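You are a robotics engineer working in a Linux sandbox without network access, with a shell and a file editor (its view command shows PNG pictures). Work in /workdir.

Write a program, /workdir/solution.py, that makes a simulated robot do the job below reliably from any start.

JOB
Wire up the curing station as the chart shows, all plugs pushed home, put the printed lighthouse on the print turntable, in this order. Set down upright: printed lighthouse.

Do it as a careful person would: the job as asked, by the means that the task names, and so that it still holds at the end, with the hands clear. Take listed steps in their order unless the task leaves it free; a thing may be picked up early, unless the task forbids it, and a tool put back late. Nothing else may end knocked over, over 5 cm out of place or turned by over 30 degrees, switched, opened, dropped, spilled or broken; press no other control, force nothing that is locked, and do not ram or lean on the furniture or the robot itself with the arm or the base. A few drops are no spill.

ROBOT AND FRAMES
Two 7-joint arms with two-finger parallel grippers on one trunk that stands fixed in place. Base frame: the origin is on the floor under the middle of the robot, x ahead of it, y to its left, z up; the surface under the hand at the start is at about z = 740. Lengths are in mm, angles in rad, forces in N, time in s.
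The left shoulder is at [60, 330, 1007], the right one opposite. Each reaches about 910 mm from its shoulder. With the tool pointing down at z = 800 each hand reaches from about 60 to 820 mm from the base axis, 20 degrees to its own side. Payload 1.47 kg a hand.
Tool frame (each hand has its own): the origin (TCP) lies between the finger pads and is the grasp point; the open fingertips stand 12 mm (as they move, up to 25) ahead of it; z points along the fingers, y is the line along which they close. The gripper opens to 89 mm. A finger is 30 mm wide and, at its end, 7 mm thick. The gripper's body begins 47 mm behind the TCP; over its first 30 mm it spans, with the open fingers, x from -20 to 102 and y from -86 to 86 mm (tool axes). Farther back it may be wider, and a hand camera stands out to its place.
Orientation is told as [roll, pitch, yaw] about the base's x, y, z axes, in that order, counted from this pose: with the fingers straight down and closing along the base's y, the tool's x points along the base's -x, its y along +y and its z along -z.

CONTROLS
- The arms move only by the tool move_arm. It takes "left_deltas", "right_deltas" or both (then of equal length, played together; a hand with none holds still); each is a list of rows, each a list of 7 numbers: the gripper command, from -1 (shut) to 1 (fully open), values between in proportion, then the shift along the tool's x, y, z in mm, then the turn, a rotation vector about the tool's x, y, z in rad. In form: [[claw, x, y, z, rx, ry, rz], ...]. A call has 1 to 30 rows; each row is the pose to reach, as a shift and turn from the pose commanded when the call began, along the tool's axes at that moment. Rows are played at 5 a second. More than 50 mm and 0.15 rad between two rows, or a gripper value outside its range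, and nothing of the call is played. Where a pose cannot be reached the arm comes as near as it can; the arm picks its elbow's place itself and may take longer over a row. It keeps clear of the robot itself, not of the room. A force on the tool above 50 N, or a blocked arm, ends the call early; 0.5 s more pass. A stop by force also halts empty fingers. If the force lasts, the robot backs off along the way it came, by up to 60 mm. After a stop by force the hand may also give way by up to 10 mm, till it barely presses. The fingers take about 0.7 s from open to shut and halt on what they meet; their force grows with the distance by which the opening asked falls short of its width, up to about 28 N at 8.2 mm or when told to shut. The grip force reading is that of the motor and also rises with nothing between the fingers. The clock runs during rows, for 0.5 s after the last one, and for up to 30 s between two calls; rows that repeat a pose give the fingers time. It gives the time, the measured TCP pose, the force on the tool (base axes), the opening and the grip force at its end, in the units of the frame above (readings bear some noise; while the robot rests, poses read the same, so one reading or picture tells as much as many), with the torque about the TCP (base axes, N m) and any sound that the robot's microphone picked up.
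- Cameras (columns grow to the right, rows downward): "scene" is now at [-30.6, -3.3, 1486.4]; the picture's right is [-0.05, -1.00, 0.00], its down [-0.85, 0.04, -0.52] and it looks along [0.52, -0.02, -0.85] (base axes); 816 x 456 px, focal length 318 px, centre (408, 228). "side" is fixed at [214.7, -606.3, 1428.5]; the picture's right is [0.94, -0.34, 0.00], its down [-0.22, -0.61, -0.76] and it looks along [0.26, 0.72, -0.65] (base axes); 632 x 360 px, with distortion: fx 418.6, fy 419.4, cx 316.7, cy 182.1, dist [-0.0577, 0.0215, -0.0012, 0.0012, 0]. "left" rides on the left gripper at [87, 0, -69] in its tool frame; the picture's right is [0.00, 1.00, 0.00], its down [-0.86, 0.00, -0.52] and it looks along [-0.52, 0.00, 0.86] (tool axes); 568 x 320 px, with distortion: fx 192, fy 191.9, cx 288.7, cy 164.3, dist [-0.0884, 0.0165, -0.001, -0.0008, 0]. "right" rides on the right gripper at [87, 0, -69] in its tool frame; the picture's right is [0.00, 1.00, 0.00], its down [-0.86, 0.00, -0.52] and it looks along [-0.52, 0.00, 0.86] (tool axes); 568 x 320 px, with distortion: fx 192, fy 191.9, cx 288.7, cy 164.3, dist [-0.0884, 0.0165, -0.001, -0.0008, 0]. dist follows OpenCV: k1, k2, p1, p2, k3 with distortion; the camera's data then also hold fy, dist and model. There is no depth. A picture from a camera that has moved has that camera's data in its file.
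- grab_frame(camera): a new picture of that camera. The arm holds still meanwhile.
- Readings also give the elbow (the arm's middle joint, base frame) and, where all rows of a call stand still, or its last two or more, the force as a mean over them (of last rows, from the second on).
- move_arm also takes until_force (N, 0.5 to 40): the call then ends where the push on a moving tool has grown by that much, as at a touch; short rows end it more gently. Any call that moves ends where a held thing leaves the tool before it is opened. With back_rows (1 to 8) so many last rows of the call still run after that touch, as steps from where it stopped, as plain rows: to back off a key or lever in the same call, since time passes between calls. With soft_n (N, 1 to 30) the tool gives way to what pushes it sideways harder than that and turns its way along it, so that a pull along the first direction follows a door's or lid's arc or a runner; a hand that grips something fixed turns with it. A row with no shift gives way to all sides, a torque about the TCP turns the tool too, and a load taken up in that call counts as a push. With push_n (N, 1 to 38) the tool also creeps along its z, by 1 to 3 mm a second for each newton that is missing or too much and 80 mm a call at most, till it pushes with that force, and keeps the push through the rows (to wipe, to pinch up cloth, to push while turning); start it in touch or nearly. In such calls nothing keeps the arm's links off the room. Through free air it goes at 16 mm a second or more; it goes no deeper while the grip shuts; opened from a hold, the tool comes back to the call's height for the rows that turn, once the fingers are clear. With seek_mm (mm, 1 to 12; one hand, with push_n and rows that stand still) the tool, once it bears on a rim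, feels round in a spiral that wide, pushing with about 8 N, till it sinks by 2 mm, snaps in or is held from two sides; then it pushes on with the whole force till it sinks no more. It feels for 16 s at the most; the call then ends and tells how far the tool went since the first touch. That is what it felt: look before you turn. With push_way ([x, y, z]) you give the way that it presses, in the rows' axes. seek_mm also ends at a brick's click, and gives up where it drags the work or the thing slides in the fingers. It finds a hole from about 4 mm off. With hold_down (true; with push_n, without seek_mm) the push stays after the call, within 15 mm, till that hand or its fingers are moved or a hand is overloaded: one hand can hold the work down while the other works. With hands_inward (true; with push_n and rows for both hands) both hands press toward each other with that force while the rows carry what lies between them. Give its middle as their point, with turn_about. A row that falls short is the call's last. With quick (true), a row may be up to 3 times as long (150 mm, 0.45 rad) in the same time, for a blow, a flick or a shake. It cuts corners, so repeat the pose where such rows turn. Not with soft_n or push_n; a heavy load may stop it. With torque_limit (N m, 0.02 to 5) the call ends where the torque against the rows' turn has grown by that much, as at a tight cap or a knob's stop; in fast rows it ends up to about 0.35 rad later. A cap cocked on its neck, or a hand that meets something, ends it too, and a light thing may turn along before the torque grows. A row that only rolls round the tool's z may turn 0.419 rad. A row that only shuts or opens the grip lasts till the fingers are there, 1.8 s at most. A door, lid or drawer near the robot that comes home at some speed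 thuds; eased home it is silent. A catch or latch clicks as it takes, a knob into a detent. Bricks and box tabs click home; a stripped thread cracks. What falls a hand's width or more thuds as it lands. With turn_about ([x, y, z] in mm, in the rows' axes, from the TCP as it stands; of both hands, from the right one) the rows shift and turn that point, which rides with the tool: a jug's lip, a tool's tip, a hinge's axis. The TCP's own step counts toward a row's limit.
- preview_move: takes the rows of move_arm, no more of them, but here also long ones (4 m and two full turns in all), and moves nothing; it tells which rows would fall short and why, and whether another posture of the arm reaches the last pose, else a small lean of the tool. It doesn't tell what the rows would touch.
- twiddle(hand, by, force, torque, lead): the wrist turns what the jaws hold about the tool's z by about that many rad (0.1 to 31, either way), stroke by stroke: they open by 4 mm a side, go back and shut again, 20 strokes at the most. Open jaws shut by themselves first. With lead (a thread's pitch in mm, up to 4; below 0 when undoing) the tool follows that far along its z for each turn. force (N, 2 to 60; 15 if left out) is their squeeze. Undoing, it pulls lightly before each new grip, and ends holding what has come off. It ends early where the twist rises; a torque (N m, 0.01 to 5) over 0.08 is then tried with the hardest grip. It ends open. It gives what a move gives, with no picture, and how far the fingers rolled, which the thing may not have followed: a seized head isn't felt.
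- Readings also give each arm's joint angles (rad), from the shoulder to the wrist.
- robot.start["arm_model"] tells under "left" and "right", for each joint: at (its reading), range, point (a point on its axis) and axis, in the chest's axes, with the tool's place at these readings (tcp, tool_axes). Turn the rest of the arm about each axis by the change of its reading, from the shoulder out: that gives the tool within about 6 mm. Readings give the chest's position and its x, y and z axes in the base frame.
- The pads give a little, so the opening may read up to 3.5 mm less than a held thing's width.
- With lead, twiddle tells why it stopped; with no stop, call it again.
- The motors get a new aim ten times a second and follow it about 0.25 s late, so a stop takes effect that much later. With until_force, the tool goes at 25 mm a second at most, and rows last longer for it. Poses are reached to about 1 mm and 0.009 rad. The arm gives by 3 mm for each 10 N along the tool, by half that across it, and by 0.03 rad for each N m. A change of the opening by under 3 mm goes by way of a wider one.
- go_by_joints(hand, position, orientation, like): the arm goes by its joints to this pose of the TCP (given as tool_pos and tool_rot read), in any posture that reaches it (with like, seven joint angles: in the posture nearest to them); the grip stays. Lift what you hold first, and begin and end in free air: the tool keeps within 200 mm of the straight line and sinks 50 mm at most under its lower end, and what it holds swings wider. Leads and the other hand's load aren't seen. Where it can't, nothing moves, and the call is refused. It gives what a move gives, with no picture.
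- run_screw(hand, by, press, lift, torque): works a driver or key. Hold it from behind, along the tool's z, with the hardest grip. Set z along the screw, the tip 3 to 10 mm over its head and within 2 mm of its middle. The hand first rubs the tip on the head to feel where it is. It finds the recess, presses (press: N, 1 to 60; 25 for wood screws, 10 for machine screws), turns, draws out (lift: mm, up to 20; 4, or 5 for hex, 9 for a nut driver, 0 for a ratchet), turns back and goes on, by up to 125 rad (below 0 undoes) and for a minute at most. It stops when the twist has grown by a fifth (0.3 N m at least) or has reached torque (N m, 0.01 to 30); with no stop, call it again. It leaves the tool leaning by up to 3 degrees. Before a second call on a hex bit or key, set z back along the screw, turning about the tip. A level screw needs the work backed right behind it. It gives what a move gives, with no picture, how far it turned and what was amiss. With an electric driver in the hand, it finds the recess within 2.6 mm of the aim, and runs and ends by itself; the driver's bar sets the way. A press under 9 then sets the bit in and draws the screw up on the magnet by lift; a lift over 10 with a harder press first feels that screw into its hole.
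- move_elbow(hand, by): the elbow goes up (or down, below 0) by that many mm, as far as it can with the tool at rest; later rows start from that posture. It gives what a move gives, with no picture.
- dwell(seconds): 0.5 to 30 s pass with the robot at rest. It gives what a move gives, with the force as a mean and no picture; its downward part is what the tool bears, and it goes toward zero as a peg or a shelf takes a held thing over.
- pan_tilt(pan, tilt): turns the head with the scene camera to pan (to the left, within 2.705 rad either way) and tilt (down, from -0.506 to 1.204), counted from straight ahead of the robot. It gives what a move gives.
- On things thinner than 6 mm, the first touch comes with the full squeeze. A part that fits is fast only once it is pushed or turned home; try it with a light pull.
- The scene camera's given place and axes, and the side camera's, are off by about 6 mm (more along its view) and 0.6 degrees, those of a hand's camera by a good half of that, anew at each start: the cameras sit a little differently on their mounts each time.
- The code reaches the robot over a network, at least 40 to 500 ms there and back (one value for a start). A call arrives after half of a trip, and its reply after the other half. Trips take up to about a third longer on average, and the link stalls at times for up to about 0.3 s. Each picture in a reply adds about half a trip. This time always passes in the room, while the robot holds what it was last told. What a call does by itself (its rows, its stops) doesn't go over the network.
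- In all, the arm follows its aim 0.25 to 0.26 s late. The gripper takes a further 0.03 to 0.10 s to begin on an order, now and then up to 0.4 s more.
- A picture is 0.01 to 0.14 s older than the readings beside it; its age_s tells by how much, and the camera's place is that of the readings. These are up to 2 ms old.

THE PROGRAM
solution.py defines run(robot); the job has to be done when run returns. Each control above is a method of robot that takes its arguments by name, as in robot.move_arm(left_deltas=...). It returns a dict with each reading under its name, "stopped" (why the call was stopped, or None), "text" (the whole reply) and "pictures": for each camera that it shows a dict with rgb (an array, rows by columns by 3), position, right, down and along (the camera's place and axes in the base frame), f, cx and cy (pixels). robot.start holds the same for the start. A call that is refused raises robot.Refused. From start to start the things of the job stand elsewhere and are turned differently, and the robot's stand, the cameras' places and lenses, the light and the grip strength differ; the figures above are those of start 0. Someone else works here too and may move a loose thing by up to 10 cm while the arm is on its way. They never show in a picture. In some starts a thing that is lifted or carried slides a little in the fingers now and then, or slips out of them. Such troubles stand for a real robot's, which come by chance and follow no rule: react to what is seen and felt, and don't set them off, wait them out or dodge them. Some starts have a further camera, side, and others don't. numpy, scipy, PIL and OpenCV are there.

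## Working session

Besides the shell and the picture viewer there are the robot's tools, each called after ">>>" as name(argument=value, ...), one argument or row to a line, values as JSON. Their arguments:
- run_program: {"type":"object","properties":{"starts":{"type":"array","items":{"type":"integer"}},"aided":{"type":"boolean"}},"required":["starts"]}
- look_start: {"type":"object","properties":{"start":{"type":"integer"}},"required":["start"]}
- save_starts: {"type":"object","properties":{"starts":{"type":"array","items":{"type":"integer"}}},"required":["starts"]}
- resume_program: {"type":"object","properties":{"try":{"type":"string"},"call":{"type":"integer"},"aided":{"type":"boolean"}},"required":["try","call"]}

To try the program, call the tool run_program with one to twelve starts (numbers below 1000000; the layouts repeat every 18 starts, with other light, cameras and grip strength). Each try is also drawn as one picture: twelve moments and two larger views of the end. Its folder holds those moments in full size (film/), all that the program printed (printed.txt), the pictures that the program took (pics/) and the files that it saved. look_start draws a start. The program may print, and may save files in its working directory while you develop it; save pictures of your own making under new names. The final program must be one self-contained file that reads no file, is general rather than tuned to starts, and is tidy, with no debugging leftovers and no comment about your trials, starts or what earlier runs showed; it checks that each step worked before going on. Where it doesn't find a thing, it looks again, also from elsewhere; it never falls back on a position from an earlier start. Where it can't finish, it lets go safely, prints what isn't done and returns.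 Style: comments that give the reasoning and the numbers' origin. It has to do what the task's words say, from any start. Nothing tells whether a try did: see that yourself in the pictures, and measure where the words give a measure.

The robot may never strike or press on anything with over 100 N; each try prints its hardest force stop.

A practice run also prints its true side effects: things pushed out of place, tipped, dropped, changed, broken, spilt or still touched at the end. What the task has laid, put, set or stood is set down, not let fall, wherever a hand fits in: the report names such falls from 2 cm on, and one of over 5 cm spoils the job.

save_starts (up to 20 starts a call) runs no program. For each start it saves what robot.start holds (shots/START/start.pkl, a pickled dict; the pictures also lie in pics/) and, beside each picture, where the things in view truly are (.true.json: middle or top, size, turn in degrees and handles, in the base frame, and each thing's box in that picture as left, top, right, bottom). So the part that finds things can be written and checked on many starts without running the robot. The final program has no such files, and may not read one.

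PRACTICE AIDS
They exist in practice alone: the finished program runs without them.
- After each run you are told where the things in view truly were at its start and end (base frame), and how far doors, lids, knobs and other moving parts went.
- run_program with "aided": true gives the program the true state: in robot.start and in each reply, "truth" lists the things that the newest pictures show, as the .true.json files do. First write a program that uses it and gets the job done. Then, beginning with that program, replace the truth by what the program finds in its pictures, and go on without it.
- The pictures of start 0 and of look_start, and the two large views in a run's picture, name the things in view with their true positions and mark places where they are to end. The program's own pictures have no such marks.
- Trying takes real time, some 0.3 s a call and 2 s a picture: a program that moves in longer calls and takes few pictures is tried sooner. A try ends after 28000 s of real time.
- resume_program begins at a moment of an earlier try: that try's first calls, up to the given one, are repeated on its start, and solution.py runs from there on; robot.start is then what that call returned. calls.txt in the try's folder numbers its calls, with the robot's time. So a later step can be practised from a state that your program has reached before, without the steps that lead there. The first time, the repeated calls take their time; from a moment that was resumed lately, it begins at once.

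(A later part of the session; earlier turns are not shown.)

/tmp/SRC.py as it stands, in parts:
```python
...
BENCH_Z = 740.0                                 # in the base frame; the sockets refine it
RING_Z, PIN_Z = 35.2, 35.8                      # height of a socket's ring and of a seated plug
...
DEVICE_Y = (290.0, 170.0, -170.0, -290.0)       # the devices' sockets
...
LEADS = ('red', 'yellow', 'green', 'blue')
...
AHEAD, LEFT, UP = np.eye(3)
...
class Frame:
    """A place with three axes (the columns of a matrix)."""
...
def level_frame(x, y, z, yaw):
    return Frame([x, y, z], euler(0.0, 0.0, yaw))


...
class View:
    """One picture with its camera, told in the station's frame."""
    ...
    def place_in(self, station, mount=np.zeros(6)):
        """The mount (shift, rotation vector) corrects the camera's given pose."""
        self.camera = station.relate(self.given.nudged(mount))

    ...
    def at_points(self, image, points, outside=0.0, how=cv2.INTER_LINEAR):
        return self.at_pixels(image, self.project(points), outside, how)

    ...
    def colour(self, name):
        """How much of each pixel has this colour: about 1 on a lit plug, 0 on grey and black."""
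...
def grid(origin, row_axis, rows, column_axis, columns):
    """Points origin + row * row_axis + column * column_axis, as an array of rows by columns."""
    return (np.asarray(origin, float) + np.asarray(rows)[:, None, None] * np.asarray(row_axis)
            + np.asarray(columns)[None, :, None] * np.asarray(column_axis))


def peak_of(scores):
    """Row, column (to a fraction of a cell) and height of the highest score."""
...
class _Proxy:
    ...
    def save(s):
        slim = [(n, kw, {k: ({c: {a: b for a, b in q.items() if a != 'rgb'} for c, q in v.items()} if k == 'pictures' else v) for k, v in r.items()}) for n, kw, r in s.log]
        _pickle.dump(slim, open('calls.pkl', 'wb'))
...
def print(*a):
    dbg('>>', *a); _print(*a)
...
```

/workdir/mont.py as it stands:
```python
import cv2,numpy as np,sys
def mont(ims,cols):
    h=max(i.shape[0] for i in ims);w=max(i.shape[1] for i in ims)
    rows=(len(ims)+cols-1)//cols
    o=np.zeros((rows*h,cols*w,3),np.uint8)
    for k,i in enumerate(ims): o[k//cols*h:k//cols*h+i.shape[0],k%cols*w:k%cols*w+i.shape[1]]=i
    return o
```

>>> run_program(
  starts=[336,337,338,339,340,341,342,343,344,345,346,347],
)

```text
start 336: the program ran to its end; ended at 853 s after 390 calls; force stops 0; side effects: none; picture: runs/029_start336/film.png
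truly, at the start (base frame, mm): red lead middle [416.0, 139.0, 744.0]; red plug middle [522.0, 195.0, 747.0], turned -75.0 degrees; red plug middle [537.0, 132.0, 747.0], turned -79.0 degrees; green lead middle [471.0, -97.0, 743.0]; green plug middle [591.0, -107.0, 747.0], turned -111.0 degrees; green plug middle [568.0, -169.0, 747.0], turned -111.0 degrees; blue lead middle [304.0, 246.0, 741.0]; blue plug middle [424.0, 261.0, 747.0], turned -99.0 degrees; blue plug middle [413.0, 196.0, 747.0], turned -99.0 degrees; yellow lead middle [432.0, 67.0, 744.0]; yellow plug middle [552.0, 75.0, 747.0], turned -100.0 degrees; yellow plug middle [539.0, 10.0, 747.0], turned -102.0 degrees; printed lighthouse middle [480.0, 423.0, 770.0], turned 152.0 degrees; print turntable top [675.0, -55.0, 816.0], turned -90.0 degrees; enamel pot middle [378.0, 580.0, 761.0], turned -90.0 degrees; red tape gun middle [562.0, 599.0, 769.0], turned 10.0 degrees
truly, at the end (base frame, mm): red lead middle [517.0, 292.0, 758.0]; red plug middle [619.0, 405.0, 776.0], turned -90.0 degrees; red plug middle [618.0, 184.0, 777.0], turned -90.0 degrees; green lead middle [512.0, 41.0, 758.0]; green plug middle [619.0, 138.0, 776.0], turned -90.0 degrees; green plug middle [619.0, -55.0, 776.0], turned -90.0 degrees; blue lead middle [513.0, 187.0, 755.0]; blue plug middle [619.0, 285.0, 776.0], turned -90.0 degrees; blue plug middle [619.0, 92.0, 776.0], turned -90.0 degrees; yellow lead middle [517.0, -66.0, 760.0]; yellow plug middle [619.0, -175.0, 776.0], turned 90.0 degrees; yellow plug middle [619.0, 46.0, 776.0], turned 90.0 degrees; printed lighthouse middle [675.0, -54.0, 846.0], turned 153.0 degrees; print turntable top [675.0, -55.0, 816.0], turned -90.0 degrees; short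 mould wall middle [419.0, -345.0, 773.0], turned -90.0 degrees; short mould wall middle [465.0, -345.0, 773.0], turned -90.0 degrees
Pushing the green plug home again.
Done: all plugs are home, and the lighthouse stands on the turntable.
cpu 158 s, wall 14:50 +1431

start 337: the program ran to its end; ended at 764 s after 346 calls; force stops 0; side effects: none; picture: runs/029_start337/film.png
truly, at the start (base frame, mm): red lead middle [352.0, -30.0, 743.0]; red plug middle [444.0, 48.0, 747.0], turned -65.0 degrees; red plug middle [471.0, -11.0, 747.0], turned -65.0 degrees; green lead middle [344.0, -249.0, 744.0]; green plug middle [464.0, -264.0, 747.0], turned -113.0 degrees; green plug middle [438.0, -325.0, 747.0], turned -113.0 degrees; blue lead middle [343.0, 157.0, 743.0]; blue plug middle [460.0, 185.0, 747.0], turned -92.0 degrees; blue plug middle [457.0, 119.0, 747.0], turned -92.0 degrees; yellow lead middle [393.0, -211.0, 743.0]; yellow plug middle [496.0, -147.0, 747.0], turned -76.0 degrees; yellow plug middle [513.0, -211.0, 747.0], turned -76.0 degrees; printed lighthouse middle [349.0, 69.0, 770.0], turned -111.0 degrees; print turntable top [576.0, -255.0, 816.0], turned -90.0 degrees; wiring chart middle [762.0, -37.0, 873.0], turned -91.0 degrees; long mould wall middle [457.0, -545.0, 773.0], turned -90.0 degrees
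truly, at the end (base frame, mm): red lead middle [417.0, 93.0, 758.0]; red plug middle [518.0, 205.0, 777.0], turned -90.0 degrees; red plug middle [519.0, -16.0, 776.0], turned -90.0 degrees; green lead middle [413.0, -156.0, 757.0]; green plug middle [519.0, -62.0, 776.0], turned -90.0 degrees; green plug middle [519.0, -255.0, 776.0], turned -90.0 degrees; blue lead middle [412.0, -10.0, 758.0]; blue plug middle [519.0, 85.0, 776.0], turned -90.0 degrees; blue plug middle [519.0, -108.0, 776.0], turned -90.0 degrees; yellow lead middle [417.0, -266.0, 756.0]; yellow plug middle [519.0, -154.0, 776.0], turned -90.0 degrees; yellow plug middle [519.0, -375.0, 776.0], turned -90.0 degrees; printed lighthouse middle [576.0, -255.0, 846.0], turned -46.0 degrees; print turntable top [576.0, -255.0, 816.0], turned -90.0 degrees; enamel pot middle [278.0, 380.0, 761.0], turned -90.0 degrees; enamel pot middle [273.0, 460.0, 761.0], turned -90.0 degrees
Done: all plugs are home, and the lighthouse stands on the turntable.
cpu 114 s, wall 13:50 +1548

start 338: the program ran to its end; ended at 845 s after 351 calls; force stops 0; side effects: none; picture: runs/029_start338/film.png
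truly, at the start (base frame, mm): red lead middle [349.0, 6.0, 743.0]; red plug middle [465.0, 40.0, 747.0], turned -89.0 degrees; red plug middle [466.0, -26.0, 747.0], turned -89.0 degrees; green lead middle [348.0, -214.0, 743.0]; green plug middle [465.0, -243.0, 747.0], turned -120.0 degrees; green plug middle [432.0, -300.0, 747.0], turned -120.0 degrees; blue lead middle [359.0, 117.0, 743.0]; blue plug middle [432.0, 213.0, 747.0], turned -53.0 degrees; blue plug middle [471.0, 160.0, 747.0], turned -53.0 degrees; yellow lead middle [321.0, -92.0, 743.0]; yellow plug middle [439.0, -120.0, 747.0], turned -119.0 degrees; yellow plug middle [406.0, -178.0, 747.0], turned -119.0 degrees; printed lighthouse middle [429.0, 286.0, 770.0], turned -128.0 degrees; print turntable top [576.0, -205.0, 816.0], turned -90.0 degrees; wiring chart middle [759.0, -160.0, 873.0], turned -87.0 degrees; long mould wall middle [411.0, -495.0, 773.0], turned -90.0 degrees
truly, at the end (base frame, mm): red lead middle [416.0, 145.0, 761.0]; red plug middle [519.0, 255.0, 776.0], turned -90.0 degrees; red plug middle [519.0, 34.0, 776.0], turned 14.0 degrees; green lead middle [413.0, -106.0, 757.0]; green plug middle [519.0, -12.0, 776.0], turned -90.0 degrees; green plug middle [519.0, -205.0, 776.0], turned -90.0 degrees; blue lead middle [413.0, 40.0, 757.0]; blue plug middle [519.0, 135.0, 776.0], turned -90.0 degrees; blue plug middle [519.0, -58.0, 776.0], turned -90.0 degrees; yellow lead middle [417.0, -213.0, 757.0]; yellow plug middle [519.0, -104.0, 776.0], turned -90.0 degrees; yellow plug middle [519.0, -325.0, 777.0], turned -90.0 degrees; printed lighthouse middle [577.0, -205.0, 846.0], turned 109.0 degrees; print turntable top [576.0, -205.0, 816.0], turned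 -90.0 degrees; short mould wall middle [319.0, -495.0, 773.0], turned -90.0 degrees; enamel pot middle [278.0, 430.0, 761.0], turned -90.0 degrees
Done: all plugs are home, and the lighthouse stands on the turntable.
cpu 135 s, wall 13:50 +1863

start 339: the program ran to its end; ended at 960 s after 360 calls; force stops 0; side effects: none; picture: runs/029_start339/film.png
truly, at the start (base frame, mm): red lead middle [360.0, 147.0, 743.0]; red plug middle [479.0, 166.0, 747.0], turned -97.0 degrees; red plug middle [471.0, 100.0, 747.0], turned -97.0 degrees; green lead middle [329.0, -166.0, 743.0]; green plug middle [450.0, -163.0, 747.0], turned -105.0 degrees; green plug middle [433.0, -227.0, 747.0], turned -105.0 degrees; blue lead middle [358.0, 314.0, 743.0]; blue plug middle [479.0, 314.0, 747.0], turned -106.0 degrees; blue plug middle [460.0, 251.0, 747.0], turned -106.0 degrees; yellow lead middle [367.0, -20.0, 743.0]; yellow plug middle [487.0, -28.0, 747.0], turned -109.0 degrees; yellow plug middle [465.0, -90.0, 747.0], turned -109.0 degrees; printed lighthouse middle [344.0, 415.0, 770.0], turned -93.0 degrees; print turntable top [576.0, -105.0, 816.0], turned -90.0 degrees; wiring chart middle [773.0, -13.0, 873.0], turned -90.0 degrees; red tape gun middle [462.0, 549.0, 769.0], turned 10.0 degrees
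truly, at the end (base frame, mm): red lead middle [416.0, 243.0, 758.0]; red plug middle [519.0, 355.0, 776.0], turned -90.0 degrees; red plug middle [519.0, 134.0, 776.0], turned -90.0 degrees; green lead middle [413.0, -6.0, 757.0]; green plug middle [519.0, 88.0, 776.0], turned -90.0 degrees; green plug middle [519.0, -105.0, 776.0], turned -90.0 degrees; blue lead middle [413.0, 140.0, 757.0]; blue plug middle [519.0, 235.0, 776.0], turned -90.0 degrees; blue plug middle [519.0, 42.0, 776.0], turned -90.0 degrees; yellow lead middle [417.0, -113.0, 756.0]; yellow plug middle [519.0, -4.0, 776.0], turned -90.0 degrees; yellow plug middle [519.0, -225.0, 776.0], turned -90.0 degrees; printed lighthouse middle [576.0, -102.0, 846.0], turned -94.0 degrees; print turntable top [576.0, -105.0, 816.0], turned -90.0 degrees; short mould wall middle [319.0, -395.0, 773.0], turned -90.0 degrees; short mould wall middle [365.0, -395.0, 773.0], turned -90.0 degrees
Done: all plugs are home, and the lighthouse stands on the turntable.
cpu 122 s, wall 14:16 +1775

start 340: the program ran to its end; ended at 680 s after 306 calls; force stops 0; side effects: none; picture: runs/029_start340/film.png
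truly, at the start (base frame, mm): red lead middle [494.0, 86.0, 744.0]; red plug middle [619.0, 89.0, 747.0], turned -104.0 degrees; red plug middle [594.0, 26.0, 747.0], turned -101.0 degrees; green lead middle [508.0, -291.0, 743.0]; green plug middle [627.0, -275.0, 747.0], turned -98.0 degrees; green plug middle [618.0, -340.0, 747.0], turned -98.0 degrees; blue lead middle [482.0, 124.0, 744.0]; blue plug middle [573.0, 202.0, 747.0], turned -65.0 degrees; blue plug middle [602.0, 143.0, 747.0], turned -67.0 degrees; yellow lead middle [459.0, -109.0, 743.0]; yellow plug middle [579.0, -116.0, 747.0], turned -109.0 degrees; yellow plug middle [558.0, -178.0, 747.0], turned -109.0 degrees; printed lighthouse middle [610.0, 309.0, 770.0], turned -7.0 degrees; print turntable top [726.0, -205.0, 816.0], turned -90.0 degrees; enamel pot middle [428.0, 430.0, 761.0], turned -90.0 degrees
truly, at the end (base frame, mm): red lead middle [567.0, 143.0, 756.0]; red plug middle [669.0, 255.0, 776.0], turned -90.0 degrees; red plug middle [669.0, 34.0, 776.0], turned -90.0 degrees; green lead middle [563.0, -105.0, 758.0]; green plug middle [669.0, -12.0, 776.0], turned -90.0 degrees; green plug middle [669.0, -205.0, 776.0], turned -90.0 degrees; blue lead middle [563.0, 37.0, 757.0]; blue plug middle [669.0, 135.0, 776.0], turned -90.0 degrees; blue plug middle [669.0, -58.0, 776.0], turned -90.0 degrees; yellow lead middle [567.0, -213.0, 756.0]; yellow plug middle [669.0, -104.0, 776.0], turned -90.0 degrees; yellow plug middle [669.0, -325.0, 776.0], turned -90.0 degrees; printed lighthouse middle [726.0, -205.0, 846.0], turned -15.0 degrees; print turntable top [726.0, -205.0, 816.0], turned -90.0 degrees; enamel pot middle [428.0, 430.0, 761.0], turned -90.0 degrees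; enamel pot middle [423.0, 510.0, 761.0], turned -90.0 degrees
Done: all plugs are home, and the lighthouse stands on the turntable.
cpu 104 s, wall 13:50 +1209

start 341: the program ran to its end; ended at 872 s after 367 calls; force stops 0; side effects: none; picture: runs/029_start341/film.png
truly, at the start (base frame, mm): red lead middle [352.0, -14.0, 744.0]; red plug middle [442.0, 66.0, 747.0], turned -66.0 degrees; red plug middle [472.0, 6.0, 747.0], turned -65.0 degrees; green lead middle [321.0, -231.0, 743.0]; green plug middle [441.0, -229.0, 747.0], turned -105.0 degrees; green plug middle [424.0, -293.0, 747.0], turned -105.0 degrees; blue lead middle [331.0, 218.0, 743.0]; blue plug middle [456.0, 239.0, 747.0], turned -117.0 degrees; blue plug middle [426.0, 180.0, 747.0], turned -117.0 degrees; yellow lead middle [353.0, -67.0, 744.0]; yellow plug middle [474.0, -58.0, 747.0], turned -102.0 degrees; yellow plug middle [460.0, -121.0, 747.0], turned -97.0 degrees; printed lighthouse middle [275.0, 253.0, 770.0], turned 103.0 degrees; print turntable top [576.0, -205.0, 816.0], turned -90.0 degrees; long mould wall middle [411.0, -495.0, 773.0], turned -90.0 degrees; long mould wall middle [457.0, -495.0, 773.0], turned -90.0 degrees
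truly, at the end (base frame, mm): red lead middle [417.0, 143.0, 756.0]; red plug middle [519.0, 255.0, 776.0], turned -89.0 degrees; red plug middle [519.0, 34.0, 776.0], turned -90.0 degrees; green lead middle [413.0, -110.0, 757.0]; green plug middle [519.0, -12.0, 776.0], turned -90.0 degrees; green plug middle [519.0, -205.0, 776.0], turned -90.0 degrees; blue lead middle [415.0, 25.0, 757.0]; blue plug middle [519.0, 135.0, 776.0], turned -90.0 degrees; blue plug middle [519.0, -58.0, 777.0], turned -90.0 degrees; yellow lead middle [417.0, -214.0, 755.0]; yellow plug middle [519.0, -104.0, 775.0], turned -90.0 degrees; yellow plug middle [519.0, -325.0, 776.0], turned -90.0 degrees; printed lighthouse middle [577.0, -206.0, 846.0], turned -37.0 degrees; print turntable top [576.0, -205.0, 816.0], turned -90.0 degrees; short mould wall middle [319.0, -495.0, 773.0], turned -90.0 degrees; short mould wall middle [365.0, -495.0, 773.0], turned -90.0 degrees
Done: all plugs are home, and the lighthouse stands on the turntable.
cpu 151 s, wall 14:49 +1927

start 342: the program ran to its end; ended at 885 s after 404 calls; force stops 0; side effects: none; picture: runs/029_start342/film.png
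truly, at the start (base frame, mm): red lead middle [275.0, -8.0, 742.0]; red plug middle [391.0, 28.0, 747.0], turned -89.0 degrees; red plug middle [392.0, -38.0, 747.0], turned -89.0 degrees; green lead middle [388.0, -211.0, 743.0]; green plug middle [490.0, -146.0, 747.0], turned -74.0 degrees; green plug middle [509.0, -210.0, 747.0], turned -74.0 degrees; blue lead middle [364.0, 203.0, 743.0]; blue plug middle [465.0, 269.0, 747.0], turned -72.0 degrees; blue plug middle [485.0, 206.0, 747.0], turned -72.0 degrees; yellow lead middle [415.0, -64.0, 745.0]; yellow plug middle [529.0, -29.0, 747.0], turned -89.0 degrees; yellow plug middle [531.0, -95.0, 747.0], turned -89.0 degrees; printed lighthouse middle [326.0, 312.0, 770.0], turned -150.0 degrees; print turntable top [626.0, -155.0, 816.0], turned -90.0 degrees; short mould wall middle [415.0, -445.0, 773.0], turned -90.0 degrees; long mould wall middle [461.0, -445.0, 773.0], turned -90.0 degrees
truly, at the end (base frame, mm): red lead middle [466.0, 193.0, 758.0]; red plug middle [569.0, 305.0, 776.0], turned -90.0 degrees; red plug middle [569.0, 84.0, 776.0], turned -90.0 degrees; green lead middle [463.0, -55.0, 757.0]; green plug middle [569.0, 38.0, 776.0], turned -90.0 degrees; green plug middle [569.0, -155.0, 776.0], turned -90.0 degrees; blue lead middle [463.0, 90.0, 756.0]; blue plug middle [569.0, 185.0, 776.0], turned -90.0 degrees; blue plug middle [569.0, -8.0, 776.0], turned -90.0 degrees; yellow lead middle [467.0, -167.0, 756.0]; yellow plug middle [569.0, -54.0, 776.0], turned -90.0 degrees; yellow plug middle [569.0, -275.0, 776.0], turned -90.0 degrees; printed lighthouse middle [627.0, -154.0, 846.0], turned 151.0 degrees; print turntable top [626.0, -155.0, 816.0], turned -90.0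 degrees; short mould wall middle [369.0, -445.0, 773.0], turned -90.0 degrees; short mould wall middle [415.0, -445.0, 773.0], turned -90.0 degrees
Looking again: the station is not in sight.
Pushing the green plug home again.
Pushing the red plug home again.
Done: all plugs are home, and the lighthouse stands on the turntable.
cpu 119 s, wall 14:17 +1423

start 343: the program ran to its end; ended at 924 s after 366 calls; force stops 0; side effects: none; picture: runs/029_start343/film.png
truly, at the start (base frame, mm): red lead middle [423.0, 17.0, 744.0]; red plug middle [514.0, 78.0, 747.0], turned -57.0 degrees; red plug middle [549.0, 23.0, 747.0], turned -57.0 degrees; green lead middle [379.0, -183.0, 743.0]; green plug middle [500.0, -179.0, 747.0], turned -104.0 degrees; green plug middle [484.0, -243.0, 747.0], turned -104.0 degrees; blue lead middle [287.0, 150.0, 743.0]; blue plug middle [397.0, 198.0, 747.0], turned -82.0 degrees; blue plug middle [406.0, 133.0, 747.0], turned -82.0 degrees; yellow lead middle [364.0, -1.0, 743.0]; yellow plug middle [483.0, -20.0, 747.0], turned -115.0 degrees; yellow plug middle [455.0, -80.0, 747.0], turned -115.0 degrees; printed lighthouse middle [501.0, 272.0, 770.0], turned -73.0 degrees; print turntable top [626.0, -205.0, 816.0], turned -90.0 degrees; enamel pot middle [328.0, 430.0, 761.0], turned -90.0 degrees; red tape gun middle [512.0, 449.0, 769.0], turned 10.0 degrees
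truly, at the end (base frame, mm): red lead middle [469.0, 153.0, 756.0]; red plug middle [569.0, 255.0, 776.0], turned -90.0 degrees; red plug middle [569.0, 34.0, 776.0], turned -90.0 degrees; green lead middle [463.0, -107.0, 756.0]; green plug middle [569.0, -12.0, 776.0], turned -90.0 degrees; green plug middle [569.0, -205.0, 776.0], turned -90.0 degrees; blue lead middle [462.0, 39.0, 758.0]; blue plug middle [569.0, 135.0, 776.0], turned -90.0 degrees; blue plug middle [569.0, -58.0, 776.0], turned -90.0 degrees; yellow lead middle [467.0, -216.0, 758.0]; yellow plug middle [569.0, -104.0, 776.0], turned -90.0 degrees; yellow plug middle [569.0, -325.0, 776.0], turned -90.0 degrees; printed lighthouse middle [627.0, -205.0, 846.0], turned 167.0 degrees; print turntable top [626.0, -205.0, 816.0], turned -90.0 degrees; enamel pot middle [328.0, 430.0, 761.0], turned -90.0 degrees; short mould wall middle [369.0, -495.0, 773.0], turned -90.0 degrees
Done: all plugs are home, and the lighthouse stands on the turntable.
cpu 145 s, wall 14:18 +1897

start 344: the program ran to its end; ended at 954 s after 357 calls; force stops 0; side effects: none; picture: runs/029_start344/film.png
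truly, at the start (base frame, mm): red lead middle [469.0, 67.0, 743.0]; red plug middle [580.0, 114.0, 747.0], turned -83.0 degrees; red plug middle [588.0, 49.0, 747.0], turned -83.0 degrees; green lead middle [463.0, -260.0, 743.0]; green plug middle [569.0, -202.0, 747.0], turned -72.0 degrees; green plug middle [583.0, -266.0, 747.0], turned -78.0 degrees; blue lead middle [395.0, 233.0, 743.0]; blue plug middle [511.0, 199.0, 747.0], turned -122.0 degrees; blue plug middle [476.0, 143.0, 747.0], turned -122.0 degrees; yellow lead middle [509.0, -167.0, 743.0]; yellow plug middle [604.0, -94.0, 747.0], turned -67.0 degrees; yellow plug middle [629.0, -155.0, 747.0], turned -67.0 degrees; printed lighthouse middle [571.0, 321.0, 770.0], turned 19.0 degrees; print turntable top [725.0, -205.0, 816.0], turned -90.0 degrees; enamel pot middle [428.0, 430.0, 761.0], turned -90.0 degrees; enamel pot middle [423.0, 510.0, 761.0], turned -90.0 degrees
truly, at the end (base frame, mm): red lead middle [567.0, 143.0, 756.0]; red plug middle [669.0, 255.0, 776.0], turned -90.0 degrees; red plug middle [669.0, 34.0, 776.0], turned -90.0 degrees; green lead middle [563.0, -108.0, 757.0]; green plug middle [669.0, -12.0, 776.0], turned -90.0 degrees; green plug middle [669.0, -205.0, 776.0], turned -90.0 degrees; blue lead middle [563.0, 36.0, 758.0]; blue plug middle [669.0, 135.0, 776.0], turned -90.0 degrees; blue plug middle [669.0, -58.0, 776.0], turned -90.0 degrees; yellow lead middle [567.0, -213.0, 758.0]; yellow plug middle [669.0, -104.0, 776.0], turned -90.0 degrees; yellow plug middle [669.0, -325.0, 776.0], turned -90.0 degrees; printed lighthouse middle [728.0, -205.0, 846.0], turned 11.0 degrees; print turntable top [725.0, -205.0, 816.0], turned -90.0 degrees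; enamel pot middle [428.0, 430.0, 761.0], turned -90.0 degrees; enamel pot middle [423.0, 510.0, 761.0], turned -90.0 degrees
Done: all plugs are home, and the lighthouse stands on the turntable.
cpu 150 s, wall 14:49 +1477

start 345: the program ran to its end; ended at 994 s after 382 calls; force stops 0; side effects: none; picture: runs/029_start345/film.png
truly, at the start (base frame, mm): red lead middle [245.0, -39.0, 743.0]; red plug middle [366.0, -46.0, 747.0], turned -109.0 degrees; red plug middle [344.0, -108.0, 747.0], turned -109.0 degrees; green lead middle [288.0, -253.0, 743.0]; green plug middle [397.0, -203.0, 747.0], turned -81.0 degrees; green plug middle [407.0, -268.0, 747.0], turned -81.0 degrees; blue lead middle [345.0, 127.0, 743.0]; blue plug middle [449.0, 190.0, 747.0], turned -74.0 degrees; blue plug middle [466.0, 127.0, 747.0], turned -74.0 degrees; yellow lead middle [347.0, -96.0, 743.0]; yellow plug middle [460.0, -55.0, 747.0], turned -86.0 degrees; yellow plug middle [465.0, -121.0, 747.0], turned -86.0 degrees; printed lighthouse middle [368.0, 257.0, 770.0], turned 126.0 degrees; print turntable top [576.0, -205.0, 816.0], turned -90.0 degrees; red tape gun middle [462.0, 449.0, 769.0], turned 10.0 degrees; enamel pot middle [278.0, 430.0, 761.0], turned -90.0 degrees
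truly, at the end (base frame, mm): red lead middle [417.0, 147.0, 758.0]; red plug middle [519.0, 255.0, 776.0], turned -90.0 degrees; red plug middle [519.0, 34.0, 776.0], turned -90.0 degrees; green lead middle [413.0, -109.0, 758.0]; green plug middle [519.0, -12.0, 776.0], turned -90.0 degrees; green plug middle [519.0, -205.0, 776.0], turned -90.0 degrees; blue lead middle [413.0, 37.0, 756.0]; blue plug middle [519.0, 135.0, 776.0], turned -90.0 degrees; blue plug middle [519.0, -58.0, 776.0], turned -90.0 degrees; yellow lead middle [418.0, -215.0, 756.0]; yellow plug middle [519.0, -104.0, 776.0], turned -90.0 degrees; yellow plug middle [519.0, -325.0, 776.0], turned -90.0 degrees; printed lighthouse middle [576.0, -204.0, 846.0], turned 43.0 degrees; print turntable top [576.0, -205.0, 816.0], turned -90.0 degrees; short mould wall middle [319.0, -495.0, 773.0], turned -90.0 degrees; short mould wall middle [365.0, -495.0, 773.0], turned -90.0 degrees
Pushing the green plug home again.
Pushing the yellow plug home again.
Done: all plugs are home, and the lighthouse stands on the turntable.
cpu 130 s, wall 14:46 +1938

start 346: the program ran to its end; ended at 886 s after 373 calls; force stops 0; side effects: none; picture: runs/029_start346/film.png
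truly, at the start (base frame, mm): red lead middle [311.0, 103.0, 743.0]; red plug middle [430.0, 80.0, 747.0], turned -117.0 degrees; red plug middle [400.0, 21.0, 747.0], turned -117.0 degrees; green lead middle [346.0, -203.0, 743.0]; green plug middle [449.0, -141.0, 747.0], turned -75.0 degrees; green plug middle [466.0, -205.0, 747.0], turned -75.0 degrees; blue lead middle [388.0, 303.0, 743.0]; blue plug middle [503.0, 267.0, 747.0], turned -123.0 degrees; blue plug middle [467.0, 212.0, 747.0], turned -123.0 degrees; yellow lead middle [348.0, 6.0, 743.0]; yellow plug middle [469.0, -21.0, 747.0], turned -126.0 degrees; yellow plug middle [430.0, -74.0, 747.0], turned -126.0 degrees; printed lighthouse middle [380.0, 169.0, 770.0], turned -149.0 degrees; print turntable top [576.0, -155.0, 816.0], turned -90.0 degrees; long mould wall middle [411.0, -445.0, 773.0], turned -90.0 degrees; long mould wall middle [457.0, -445.0, 773.0], turned -90.0 degrees
truly, at the end (base frame, mm): red lead middle [417.0, 193.0, 756.0]; red plug middle [519.0, 305.0, 776.0], turned -90.0 degrees; red plug middle [519.0, 84.0, 776.0], turned -90.0 degrees; green lead middle [413.0, -60.0, 756.0]; green plug middle [519.0, 38.0, 776.0], turned -90.0 degrees; green plug middle [519.0, -155.0, 776.0], turned -90.0 degrees; blue lead middle [413.0, 86.0, 758.0]; blue plug middle [519.0, 185.0, 776.0], turned -90.0 degrees; blue plug middle [519.0, -8.0, 776.0], turned -90.0 degrees; yellow lead middle [418.0, -170.0, 757.0]; yellow plug middle [519.0, -54.0, 776.0], turned -90.0 degrees; yellow plug middle [519.0, -275.0, 776.0], turned -90.0 degrees; printed lighthouse middle [576.0, -156.0, 846.0], turned -159.0 degrees; print turntable top [576.0, -155.0, 816.0], turned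 -90.0 degrees; short mould wall middle [319.0, -445.0, 773.0], turned -90.0 degrees; short mould wall middle [365.0, -445.0, 773.0], turned -90.0 degrees
Done: all plugs are home, and the lighthouse stands on the turntable.
cpu 137 s, wall 13:50 +1808

start 347: the program ran to its end; ended at 835 s after 355 calls; force stops 0; side effects: none; picture: runs/029_start347/film.png
truly, at the start (base frame, mm): red lead middle [329.0, 71.0, 744.0]; red plug middle [448.0, 81.0, 747.0], turned -100.0 degrees; red plug middle [438.0, 16.0, 747.0], turned -102.0 degrees; green lead middle [325.0, -259.0, 743.0]; green plug middle [426.0, -193.0, 747.0], turned -73.0 degrees; green plug middle [445.0, -256.0, 747.0], turned -73.0 degrees; blue lead middle [418.0, 84.0, 743.0]; blue plug middle [539.0, 91.0, 747.0], turned -103.0 degrees; blue plug middle [523.0, 26.0, 747.0], turned -103.0 degrees; yellow lead middle [344.0, -65.0, 743.0]; yellow plug middle [464.0, -69.0, 747.0], turned -108.0 degrees; yellow plug middle [444.0, -132.0, 747.0], turned -108.0 degrees; printed lighthouse middle [521.0, 274.0, 770.0], turned 170.0 degrees; print turntable top [626.0, -205.0, 816.0], turned -90.0 degrees; enamel pot middle [328.0, 430.0, 761.0], turned -90.0 degrees; red tape gun middle [512.0, 449.0, 769.0], turned 10.0 degrees
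truly, at the end (base frame, mm): red lead middle [466.0, 146.0, 760.0]; red plug middle [569.0, 255.0, 776.0], turned -90.0 degrees; red plug middle [569.0, 34.0, 776.0], turned -43.0 degrees; green lead middle [463.0, -105.0, 759.0]; green plug middle [569.0, -12.0, 776.0], turned -90.0 degrees; green plug middle [569.0, -205.0, 776.0], turned -90.0 degrees; blue lead middle [465.0, 47.0, 767.0]; blue plug middle [569.0, 135.0, 776.0], turned -90.0 degrees; blue plug middle [569.0, -58.0, 776.0], turned 90.0 degrees; yellow lead middle [467.0, -213.0, 757.0]; yellow plug middle [569.0, -104.0, 776.0], turned -90.0 degrees; yellow plug middle [569.0, -325.0, 775.0], turned -90.0 degrees; printed lighthouse middle [627.0, -205.0, 846.0], turned 88.0 degrees; print turntable top [626.0, -205.0, 816.0], turned -90.0 degrees; enamel pot middle [328.0, 430.0, 761.0], turned -90.0 degrees; short mould wall middle [369.0, -495.0, 773.0], turned -90.0 degrees
Trying anew: an arm fell short of its goal.
Done: all plugs are home, and the lighthouse stands on the turntable.
cpu 145 s, wall 14:18 +1712
```

```bash
cd /workdir && ls runs | grep 029 | tr '\n' ' '; echo; head -12 runs/029_start342/dbg.txt | cut -c1-220; echo ...; grep -n -B10 -A8 "fell short" runs/029_start347/dbg.txt | cut -c1-260
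```

```text
029_start336 029_start337 029_start338 029_start339 029_start340 029_start341 029_start342 029_start343 029_start344 029_start345 029_start346 029_start347 
     #1 t2 l to (330.0 400.0 310.0 y0 r0) -> (330.4 400.6 309.3 y0 r0) F [0.2, -0.4, -0.1] gap 89.0   
     #3 PIC scene
>> Looking again: the station is not in sight.
     #4 t6 l to (330.0 400.0 310.0 y0 r0) -> (329.9 400.2 310.9 y0 r0) F [0.2, -0.4, 0.7] gap 89.0   
     #6 PIC scene
     #7 t11 l to (-150.0 150.0 140.0 y-23 r29) -> (-150.8 148.7 139.1 y-23 r29) F [-0.4, 0.3, -0.3] gap 0.0   
     #8 PIC left
     #9 t15 l to (-70.0 120.0 98.0 y20 r6) -> (-70.3 119.7 98.1 y20 r6) F [-0.1, 0.1, 0.1] gap 0.0   
     #10 PIC left
     #11 t18 l to (-110.0 -20.0 160.0 y-11 r-0) -> (-108.2 -20.0 160.1 y-11 r0) F [0.9, -0.7, -0.6] gap 0.0   
     #12 PIC left
     #13 t20 l to (-90.0 60.0 98.0 y0 r20) -> (-90.2 60.3 98.8 y-0 r20) F [1.3, 0.3, 0.6] gap 0.0   
...
134-   3 views (-60.5 60.7 7.1 y-13 r3)
135-   grasp 0.0 24.0 (-8.0 0.0 20.7 y0 r7) covered False
136-     #69 t184 r to (-68.1 62.5 51.7 y-13 r7) -> (-65.7 64.4 49.5 y-13 r7) F [-0.3, 0.2, 0.8] gap 24.4   
137-     #70 t186 r to (-68.1 62.5 27.7 y-13 r7) -> (-68.0 60.7 28.2 y-13 r7) F [0.2, -0.1, 0.5] gap 24.4 {'until_force': 4.0}  
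138-     #71 PIC right
139-   before closing (-60.2 61.0 7.0 y-13 r0) 0.89 miss (-0.4 2.1 0.1 y-0 r0)
140-     #72 t187 r to (-68.0 60.7 28.2 y-13 r7) -> (-67.7 60.7 28.3 y-14 r7) F [-0.7, 0.4, 0.2] gap 14.2   
141-     #73 t189 r to (-67.7 60.7 28.3 y-14 r7) -> (-67.7 60.7 28.3 y-14 r7) F [-0.6, 0.0, 0.4] gap 14.2   
142-     #74 t190 r to (-67.7 60.7 52.3 y-14 r7) -> (-68.2 60.4 53.2 y-14 r7) F [-0.6, -0.1, -1.0] gap 14.2   
143-     #75 t210 r to (-214.8 59.4 429.9 y0 r29) -> (-220.6 138.5 470.0 y0 r27) F [-0.7, 0.5, -1.1] gap 14.2 {'until_force': 4.0}  {'right hand out of reach, approached as far as the arm can': 'row 21 (row 21: joint 1 at its end (1 is at the shoulder); short 
144:>> Trying anew: an arm fell short of its goal.
145-     #76 t211 r to (-220.6 138.5 470.0 y0 r27) -> (-220.8 138.5 470.0 y0 r27) F [0.1, 0.2, 0.4] gap 14.2   
146-     #77 t218 r to (-220.7 138.5 380.3 y0 r27) -> (-218.4 138.7 378.9 y0 r27) F [0.6, 0.1, 0.9] gap 14.2 {'until_force': 3.0}  
147-     #78 t224 r to (-220.7 138.5 290.5 y0 r27) -> (-217.9 138.2 288.6 y0 r27) F [0.5, -0.2, -0.7] gap 14.2 {'until_force': 3.0}  
148-     #79 t231 r to (-220.7 138.5 200.7 y0 r27) -> (-217.8 138.0 198.7 y0 r27) F [-0.1, -0.1, 0.1] gap 14.2 {'until_force': 3.0}  
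149-     #80 t237 r to (-220.6 138.5 111.0 y0 r27) -> (-217.4 137.6 109.0 y0 r27) F [-0.9, 0.5, 0.5] gap 14.2 {'until_force': 3.0}  
150-     #81 t243 r to (-220.6 138.5 30.2 y0 r27) -> (-217.2 138.8 38.1 y0 r27) F [0.7, 0.1, 1.7] gap 14.2 {'until_force': 3.0} stopped in row 25 (right hand): the force on the tool changed by as much as 
151-     #82 t244 r to (-217.2 138.8 38.1 y0 r27) -> (-217.3 138.8 38.0 y0 r27) F [0.4, 0.2, 0.0] gap 44.7   
152-     #83 t246 r to (-217.3 138.8 83.0 y0 r27) -> (-216.6 138.4 81.4 y0 r27) F [0.4, 0.8, 0.0] gap 44.7   
```

View /workdir/runs/029_start347/film.png

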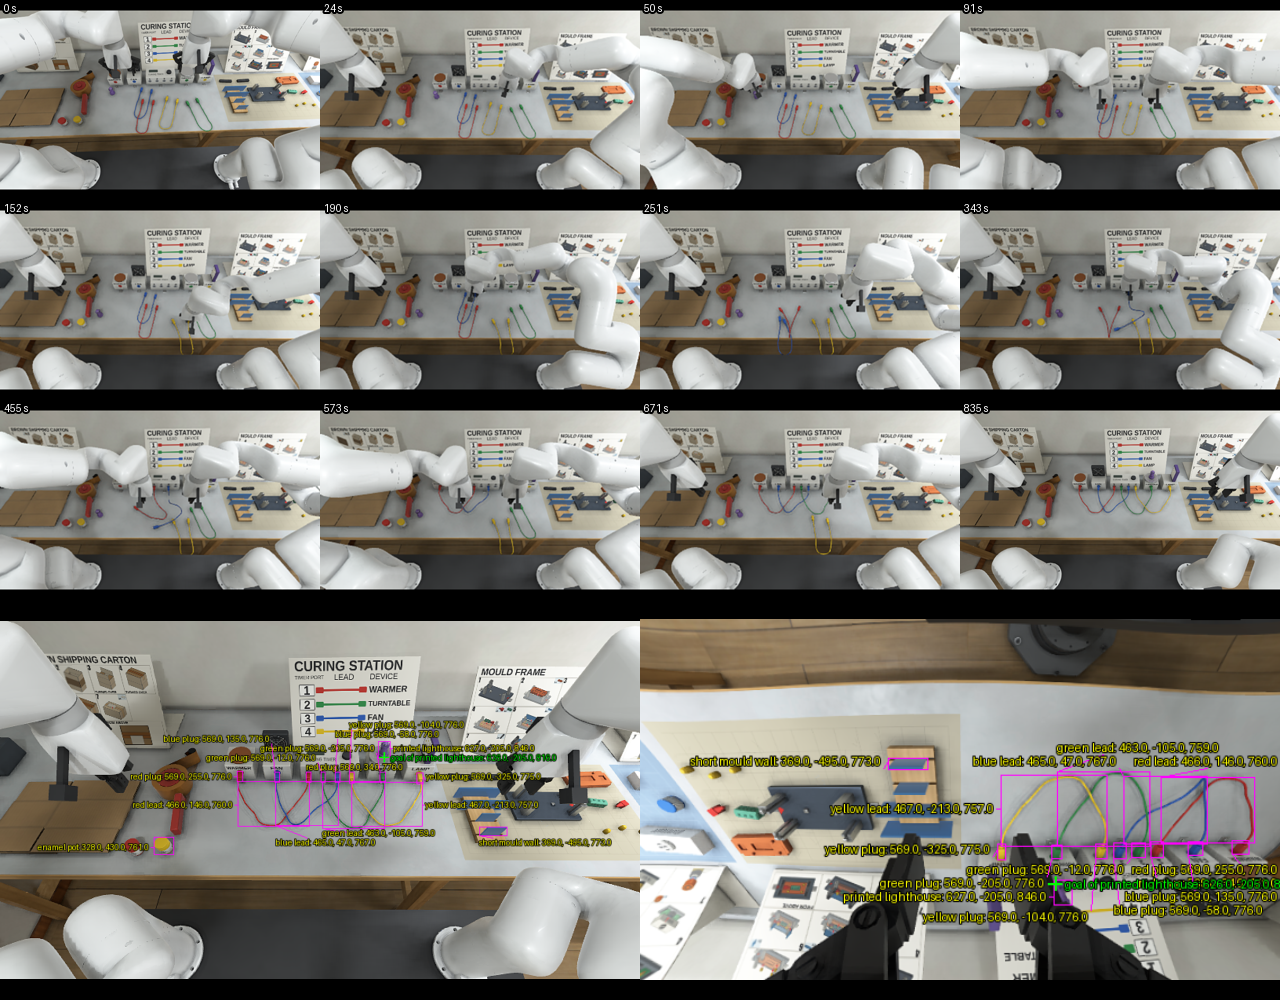

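```bash
cd /workdir && ls runs/029_start342/pics | head -8; python3 - <<'E'
from PIL import Image
import glob
fs=sorted(glob.glob('runs/029_start342/pics/*scene.png'))
print(fs)
ims=[Image.open(f) for f in fs[-2:]]
W=ims[0].width;H=ims[0].height
o=Image.new('RGB',(W,2*H))
for i,m in enumerate(ims): o.paste(m,(0,i*H))
o.save('v/s342.png')
E
```

```text
000_left.json
000_left.png
000_right.json
000_right.png
000_scene.json
000_scene.png
000_side.json
000_side.png
['runs/029_start342/pics/000_scene.png', 'runs/029_start342/pics/003_scene.png', 'runs/029_start342/pics/006_scene.png']
```

View /workdir/v/s342.png

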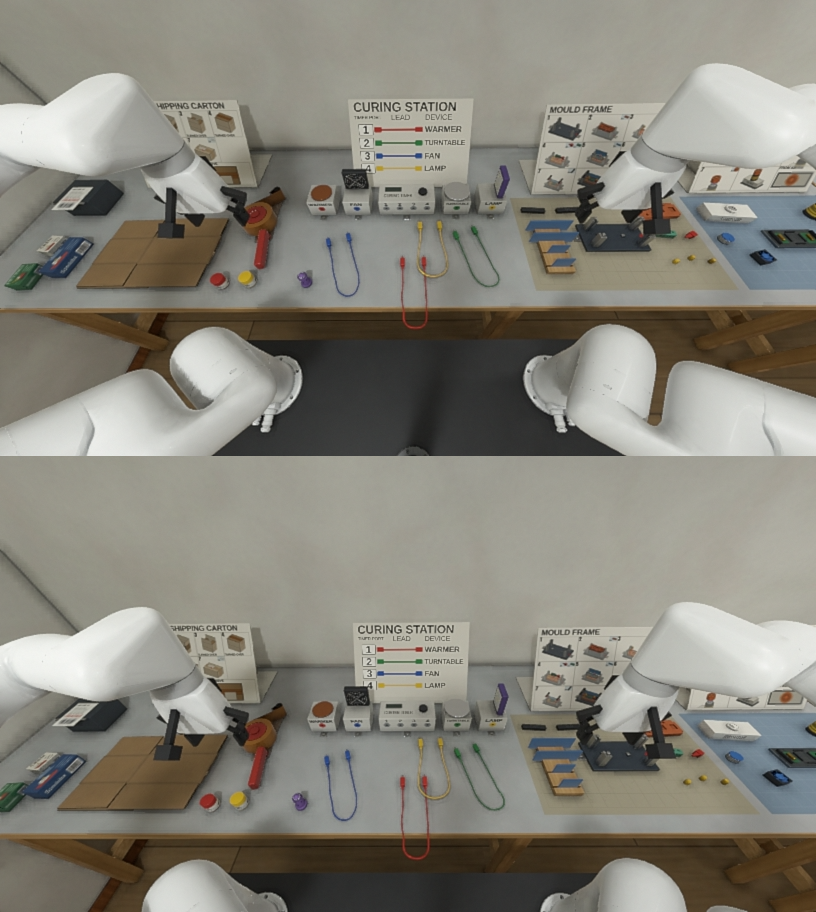

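```bash
cd /workdir && cat dev.py | head -60; cat runs/029_start342/pics/003_scene.json | head -c 700; ls shots | wc -l; ls shots | tr '\n' ' '
```

```text
import glob,pickle,json,time,os,sys
_src=''.join(open(f).read() for f in sorted(glob.glob('/workdir/src/*.py')))+open('/workdir/devtail.py').read()
open('/tmp/SRC.py','w').write(_src); exec(compile(_src,'/tmp/SRC.py','exec')); print=_print
np.set_printoptions(suppress=True,precision=2,linewidth=170)
from mont import mont
def ld(n): return pickle.load(open(sorted(glob.glob(f'/workdir/runs/{n}'))[-1]+'/log.pkl','rb'))
def outline(view,shape,frame,im,sc,off=(0,0),col=(0,255,255)):
    for part in shape.parts:
        c=view.project(frame.outer(part)); h=cv2.convexHull(c.astype(np.float32)).reshape(-1,2)
        cv2.polylines(im,[np.round(((h-off)+.5)*sc*16-8).astype(np.int32)],True,col,1,cv2.LINE_AA,4)
def crop(view,shape,frame,half=40,sc=4,others=()):
    c=np.round(view.project(frame.place)).astype(int)-half
    big=cv2.copyMakeBorder(view.rgb[:,:,::-1],400,400,400,400,0)
    c=np.clip(c,-390,[800,600])
    im=cv2.resize(big[c[1]+400:c[1]+400+2*half,c[0]+400:c[0]+400+2*half],None,fx=sc,fy=sc,interpolation=cv2.INTER_CUBIC)
    for o in others: outline(view,shape,o,im,sc,c,(255,0,255))
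    outline(view,shape,frame,im,sc,c); return np.ascontiguousarray(im[::-1,::-1])
def calls(run):
    d=sorted(glob.glob(f'/workdir/runs/{run}'))[-1]
    return d,pickle.load(open(d+'/calls.pkl','rb'))
def picture(d,C,i):
    (cam,p),=C[i][2]['pictures'].items()
    files=sorted((f for f in glob.glob(f'{d}/pics/*.png') if not os.path.basename(f).startswith('000')),key=lambda f:int(os.path.basename(f).split('_')[0]))
    order=[k for k,c in enumerate(C) if k and c[2].get('pictures')]
    f=files[len(files)-len(order)+order.index(i)]; assert cam in f,(f,cam)
    return cam,dict(p,rgb=cv2.imread(f)[:,:,::-1].copy())
def show(run,idx,sc=1.0,cols=3,box=None):
    d,C=calls(run); ims=[]
    for i in idx:
        cam,p=picture(d,C,i); im=p['rgb'][:,:,::-1]
        if cam in HANDS: im=im[::-1,::-1]
        if box: im=im[box[1]:box[3],box[0]:box[2]]
        im=cv2.resize(im,None,fx=sc,fy=sc,interpolation=cv2.INTER_CUBIC); cv2.putText(im,f'{i}{cam[0]}',(5,20),0,.7,(255,0,255),2); ims.append(im)
    cv2.imwrite('/workdir/v/s.png',mont(ims,cols))
def lviews(n):
    D=pickle.load(open(f'/workdir/runs/011_start{n}/views.pkl','rb'))
    st={h:Frame(*D['station'][h]) for h in HANDS}
    return [View(p,st[h],D['mount'][h]) for h,p,t in D['shots']],D,st
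def topview(v,x0,x1,y0,y1,k,z=3.):
    P=grid([0,0,z],[1,0,0],np.arange(x1,x0,-k),[0,1,0],np.arange(y1,y0,-k))
    return np.clip(v.at_points(v.balanced,P,how=cv2.INTER_CUBIC)[:,:,::-1]*190,0,255).astype(np.uint8).copy()
BGR={'red':(0,0,160),'yellow':(0,140,200),'green':(0,110,0),'blue':(160,0,0)}
def rviews(run,k):
    d,C=calls(run); S=pickle.load(open(d+'/surveys.pkl','rb'))[k]; V=[]
    for i in (S['call']-1,S['call']):
        h,p=picture(d,C,i); V.append(View(p,Frame(*S['station'][h]),S['mount'][h]))
    return V,S
def story(run,ks=None,k=2.0,cols=4,box=(-350,0,-340,420)):
    d,C=calls(run); A=pickle.load(open(d+'/surveys.pkl','rb')); out=[]
    px=lambda z:np.round(np.stack([(box[3]-np.imag(z))/k,(box[1]-np.real(z))/k],-1)).astype(np.int32)
    for n in ks or range(len(A)):
        V,S=rviews(run,n); ims=[topview(v,*box,k,2.) for v in V]; h=int(box[3]/k)
        im=np.concatenate([ims[0][:,:h],ims[1][:,h:]],1); im=(im*.7+70).astype(np.uint8)
        for c,P in S['courses'].items(): cv2.polylines(im,[px(flat(P))],False,BGR[c],1,cv2.LINE_AA)
        for (a,b),m in S['below'].items():
            for s in m[0]: cv2.circle(im,tuple(px(flat(along(S['courses'][a],s)))),4,BGR[b],2)
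        if n and 'foretold' in A[n-1]:
            for q in px(A[n-1]['foretold']): cv2.circle(im,tuple(q),1,(0,0,0),-1)
        cv2.putText(im,f"{n} #{S['call']} next {S.get('move','')} {'' if S.get('free',458)>457 else int(S['free'])}",(3,im.shape[0]-5),0,.5,(255,0,255),1); out.append(im)
    cv2.imwrite('/workdir/v/s.png',mont(out,cols))
{"position": [-24.4, 0.1, 1489.4], "right": [0.001, -1.0, 0.0], "down": [-0.8134, -0.0008, -0.5817], "along": [0.5817, 0.0006, -0.8134], "f": 279.1, "cx": 408.0, "cy": 228.0, "age_s": 0.033}18
0 1 10 11 12 13 14 15 16 17 2 3 4 5 6 7 8 9 
```

```bash
cd /workdir && cat > t_station.py <<'E'
from dev import *
import sys
from multiprocessing import Pool
def load(f):
    p=json.load(open(f[:-4]+'.json')); p['rgb']=cv2.imread(f)[:,:,::-1].copy(); return p
def scan(view):
    step = 3.0
    view.place_in(Frame())
    xs, ys = np.arange(350.0, 900.0, step), np.arange(-750.0, 750.0, step)
    points = grid((BENCH_Z + RING_Z) * UP, AHEAD, xs, LEFT, ys)
    spots = []
    for name in LEADS:
        top = view.at_points(view.colour(name), points)
        spots.append(cv2.GaussianBlur(top, None, 1.5) - 2 * cv2.GaussianBlur(top, None, 7.0))
    spots = ndimage.maximum_filter(np.array(spots), (1, 3, 3))
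    maps=[];mins=[]
    for yaw in np.radians(np.arange(-12.0, 12.5, 0.5)):
        slots = np.array([np.roll(spots, (round(y * np.sin(yaw) / step), round(-y * np.cos(yaw) / step)), (1, 2))
                          for y in DEVICE_Y]).clip(0, 0.6)
        both = np.concatenate([slots.max(0), slots.max(1)])
        maps.append(cv2.GaussianBlur(both.min(0) + 0.2 * both.mean(0), None, 1.0)); mins.append(slots.max(0))
    maps=np.array(maps); k,r,c=np.unravel_index(maps.argmax(),maps.shape); best=maps.max()
    m=maps.max(0); m[max(r-10,0):r+11,max(c-10,0):c+11]=0
    st=level_frame(xs[r],ys[c],BENCH_Z,np.radians(-12+.5*k)); view.place_in(st)
    step=2.0
    points = grid(150.0 * AHEAD, UP, np.arange(310.0, -10.0, -step), LEFT, np.arange(-330.0, 330.0, step))
    ch=[]
    for name in LEADS:
        drawn = ndimage.maximum_filter(view.at_points(view.colour(name), points), (5, 1))
        bar = ndimage.percentile_filter(drawn, 10, (1, 45))
        row, _, s = peak_of(cv2.GaussianBlur(bar, None, 2.0)); ch.append((round(row*step),round(s,2)))
    return best,m.max(),xs[r],ys[c],mins[k][:,r,c],ch
def one(f):
    p=load(f); return f,p['f'],scan(View(p))
fs=[f for f in sorted(glob.glob('runs/02[0359]_start*/pics/00[1-9]_scene.png'))]
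with Pool(4) as P: R=P.map(one,fs)
for f,fo,(b,w,x,y,m,ch) in sorted(R,key=lambda r:r[2][0])[:14]: print(f[5:17],f[-13:-10],fo,'%.2f wrong %.2f'%(b,w),x,y,m,ch)
print(len(R),'max wrong',max(r[2][1] for r in R),'min chart',min(s for r in R for _,s in r[2][5]))
E
nproc; timeout 550 python3 t_station.py
```

```text
2
029_start342 003 279.1 0.19 wrong 0.04 569.0 3.0 [0.24 0.19 0.18 0.27] [(80, 0.46), (236, 0.3), (129, 0.27), (181, 0.3)]
029_start342 006 279.1 0.22 wrong 0.04 575.0 3.0 [0.25 0.23 0.22 0.28] [(78, 0.33), (236, 0.25), (129, 0.3), (182, 0.3)]
023_start318 003 294.6 0.24 wrong 0.05 638.0 114.0 [0.19 0.3  0.34 0.33] [(78, 0.51), (236, 0.45), (128, 0.51), (181, 0.41)]
029_start336 003 335.9 0.26 wrong 0.05 638.0 123.0 [0.2  0.3  0.39 0.3 ] [(76, 0.58), (235, 0.63), (126, 0.73), (179, 0.64)]
025_start334 003 324.1 0.26 wrong 0.04 623.0 66.0 [0.23 0.29 0.33 0.28] [(72, 0.41), (224, 0.51), (120, 0.54), (171, 0.45)]
020_start300 003 322.3 0.26 wrong 0.04 638.0 126.0 [0.2  0.31 0.35 0.33] [(76, 0.72), (235, 0.54), (126, 0.6), (179, 0.63)]
020_start307 003 289.0 0.28 wrong 0.04 572.0 -45.0 [0.3  0.31 0.24 0.25] [(64, 0.38), (217, 0.34), (113, 0.27), (164, 0.35)]
029_start339 003 351.4 0.30 wrong 0.05 536.0 72.0 [0.3  0.33 0.37 0.25] [(55, 0.77), (215, 0.67), (105, 0.81), (158, 0.83)]
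020_start305 003 273.2 0.31 wrong 0.05 530.0 -45.0 [0.29 0.3  0.29 0.33] [(70, 0.5), (230, 0.4), (120, 0.46), (172, 0.42)]
023_start315 003 372.9 0.31 wrong 0.05 551.0 69.0 [0.31 0.31 0.37 0.26] [(66, 0.72), (229, 0.6), (118, 0.69), (171, 0.63)]
029_start341 003 273.3 0.31 wrong 0.05 551.0 -39.0 [0.32 0.32 0.31 0.27] [(60, 0.52), (223, 0.41), (111, 0.5), (163, 0.41)]
023_start316 003 311.7 0.32 wrong 0.04 635.0 69.0 [0.27 0.33 0.35 0.31] [(72, 0.63), (223, 0.51), (119, 0.53), (170, 0.54)]
020_start301 003 294.8 0.32 wrong 0.06 545.0 -87.0 [0.27 0.33 0.3  0.29] [(68, 0.43), (227, 0.42), (119, 0.46), (173, 0.29)]
020_start308 003 278.8 0.32 wrong 0.04 701.0 -51.0 [0.38 0.29 0.38 0.27] [(73, 0.62), (228, 0.52), (123, 0.56), (174, 0.47)]
49 max wrong 0.07937476 min chart 0.25
```

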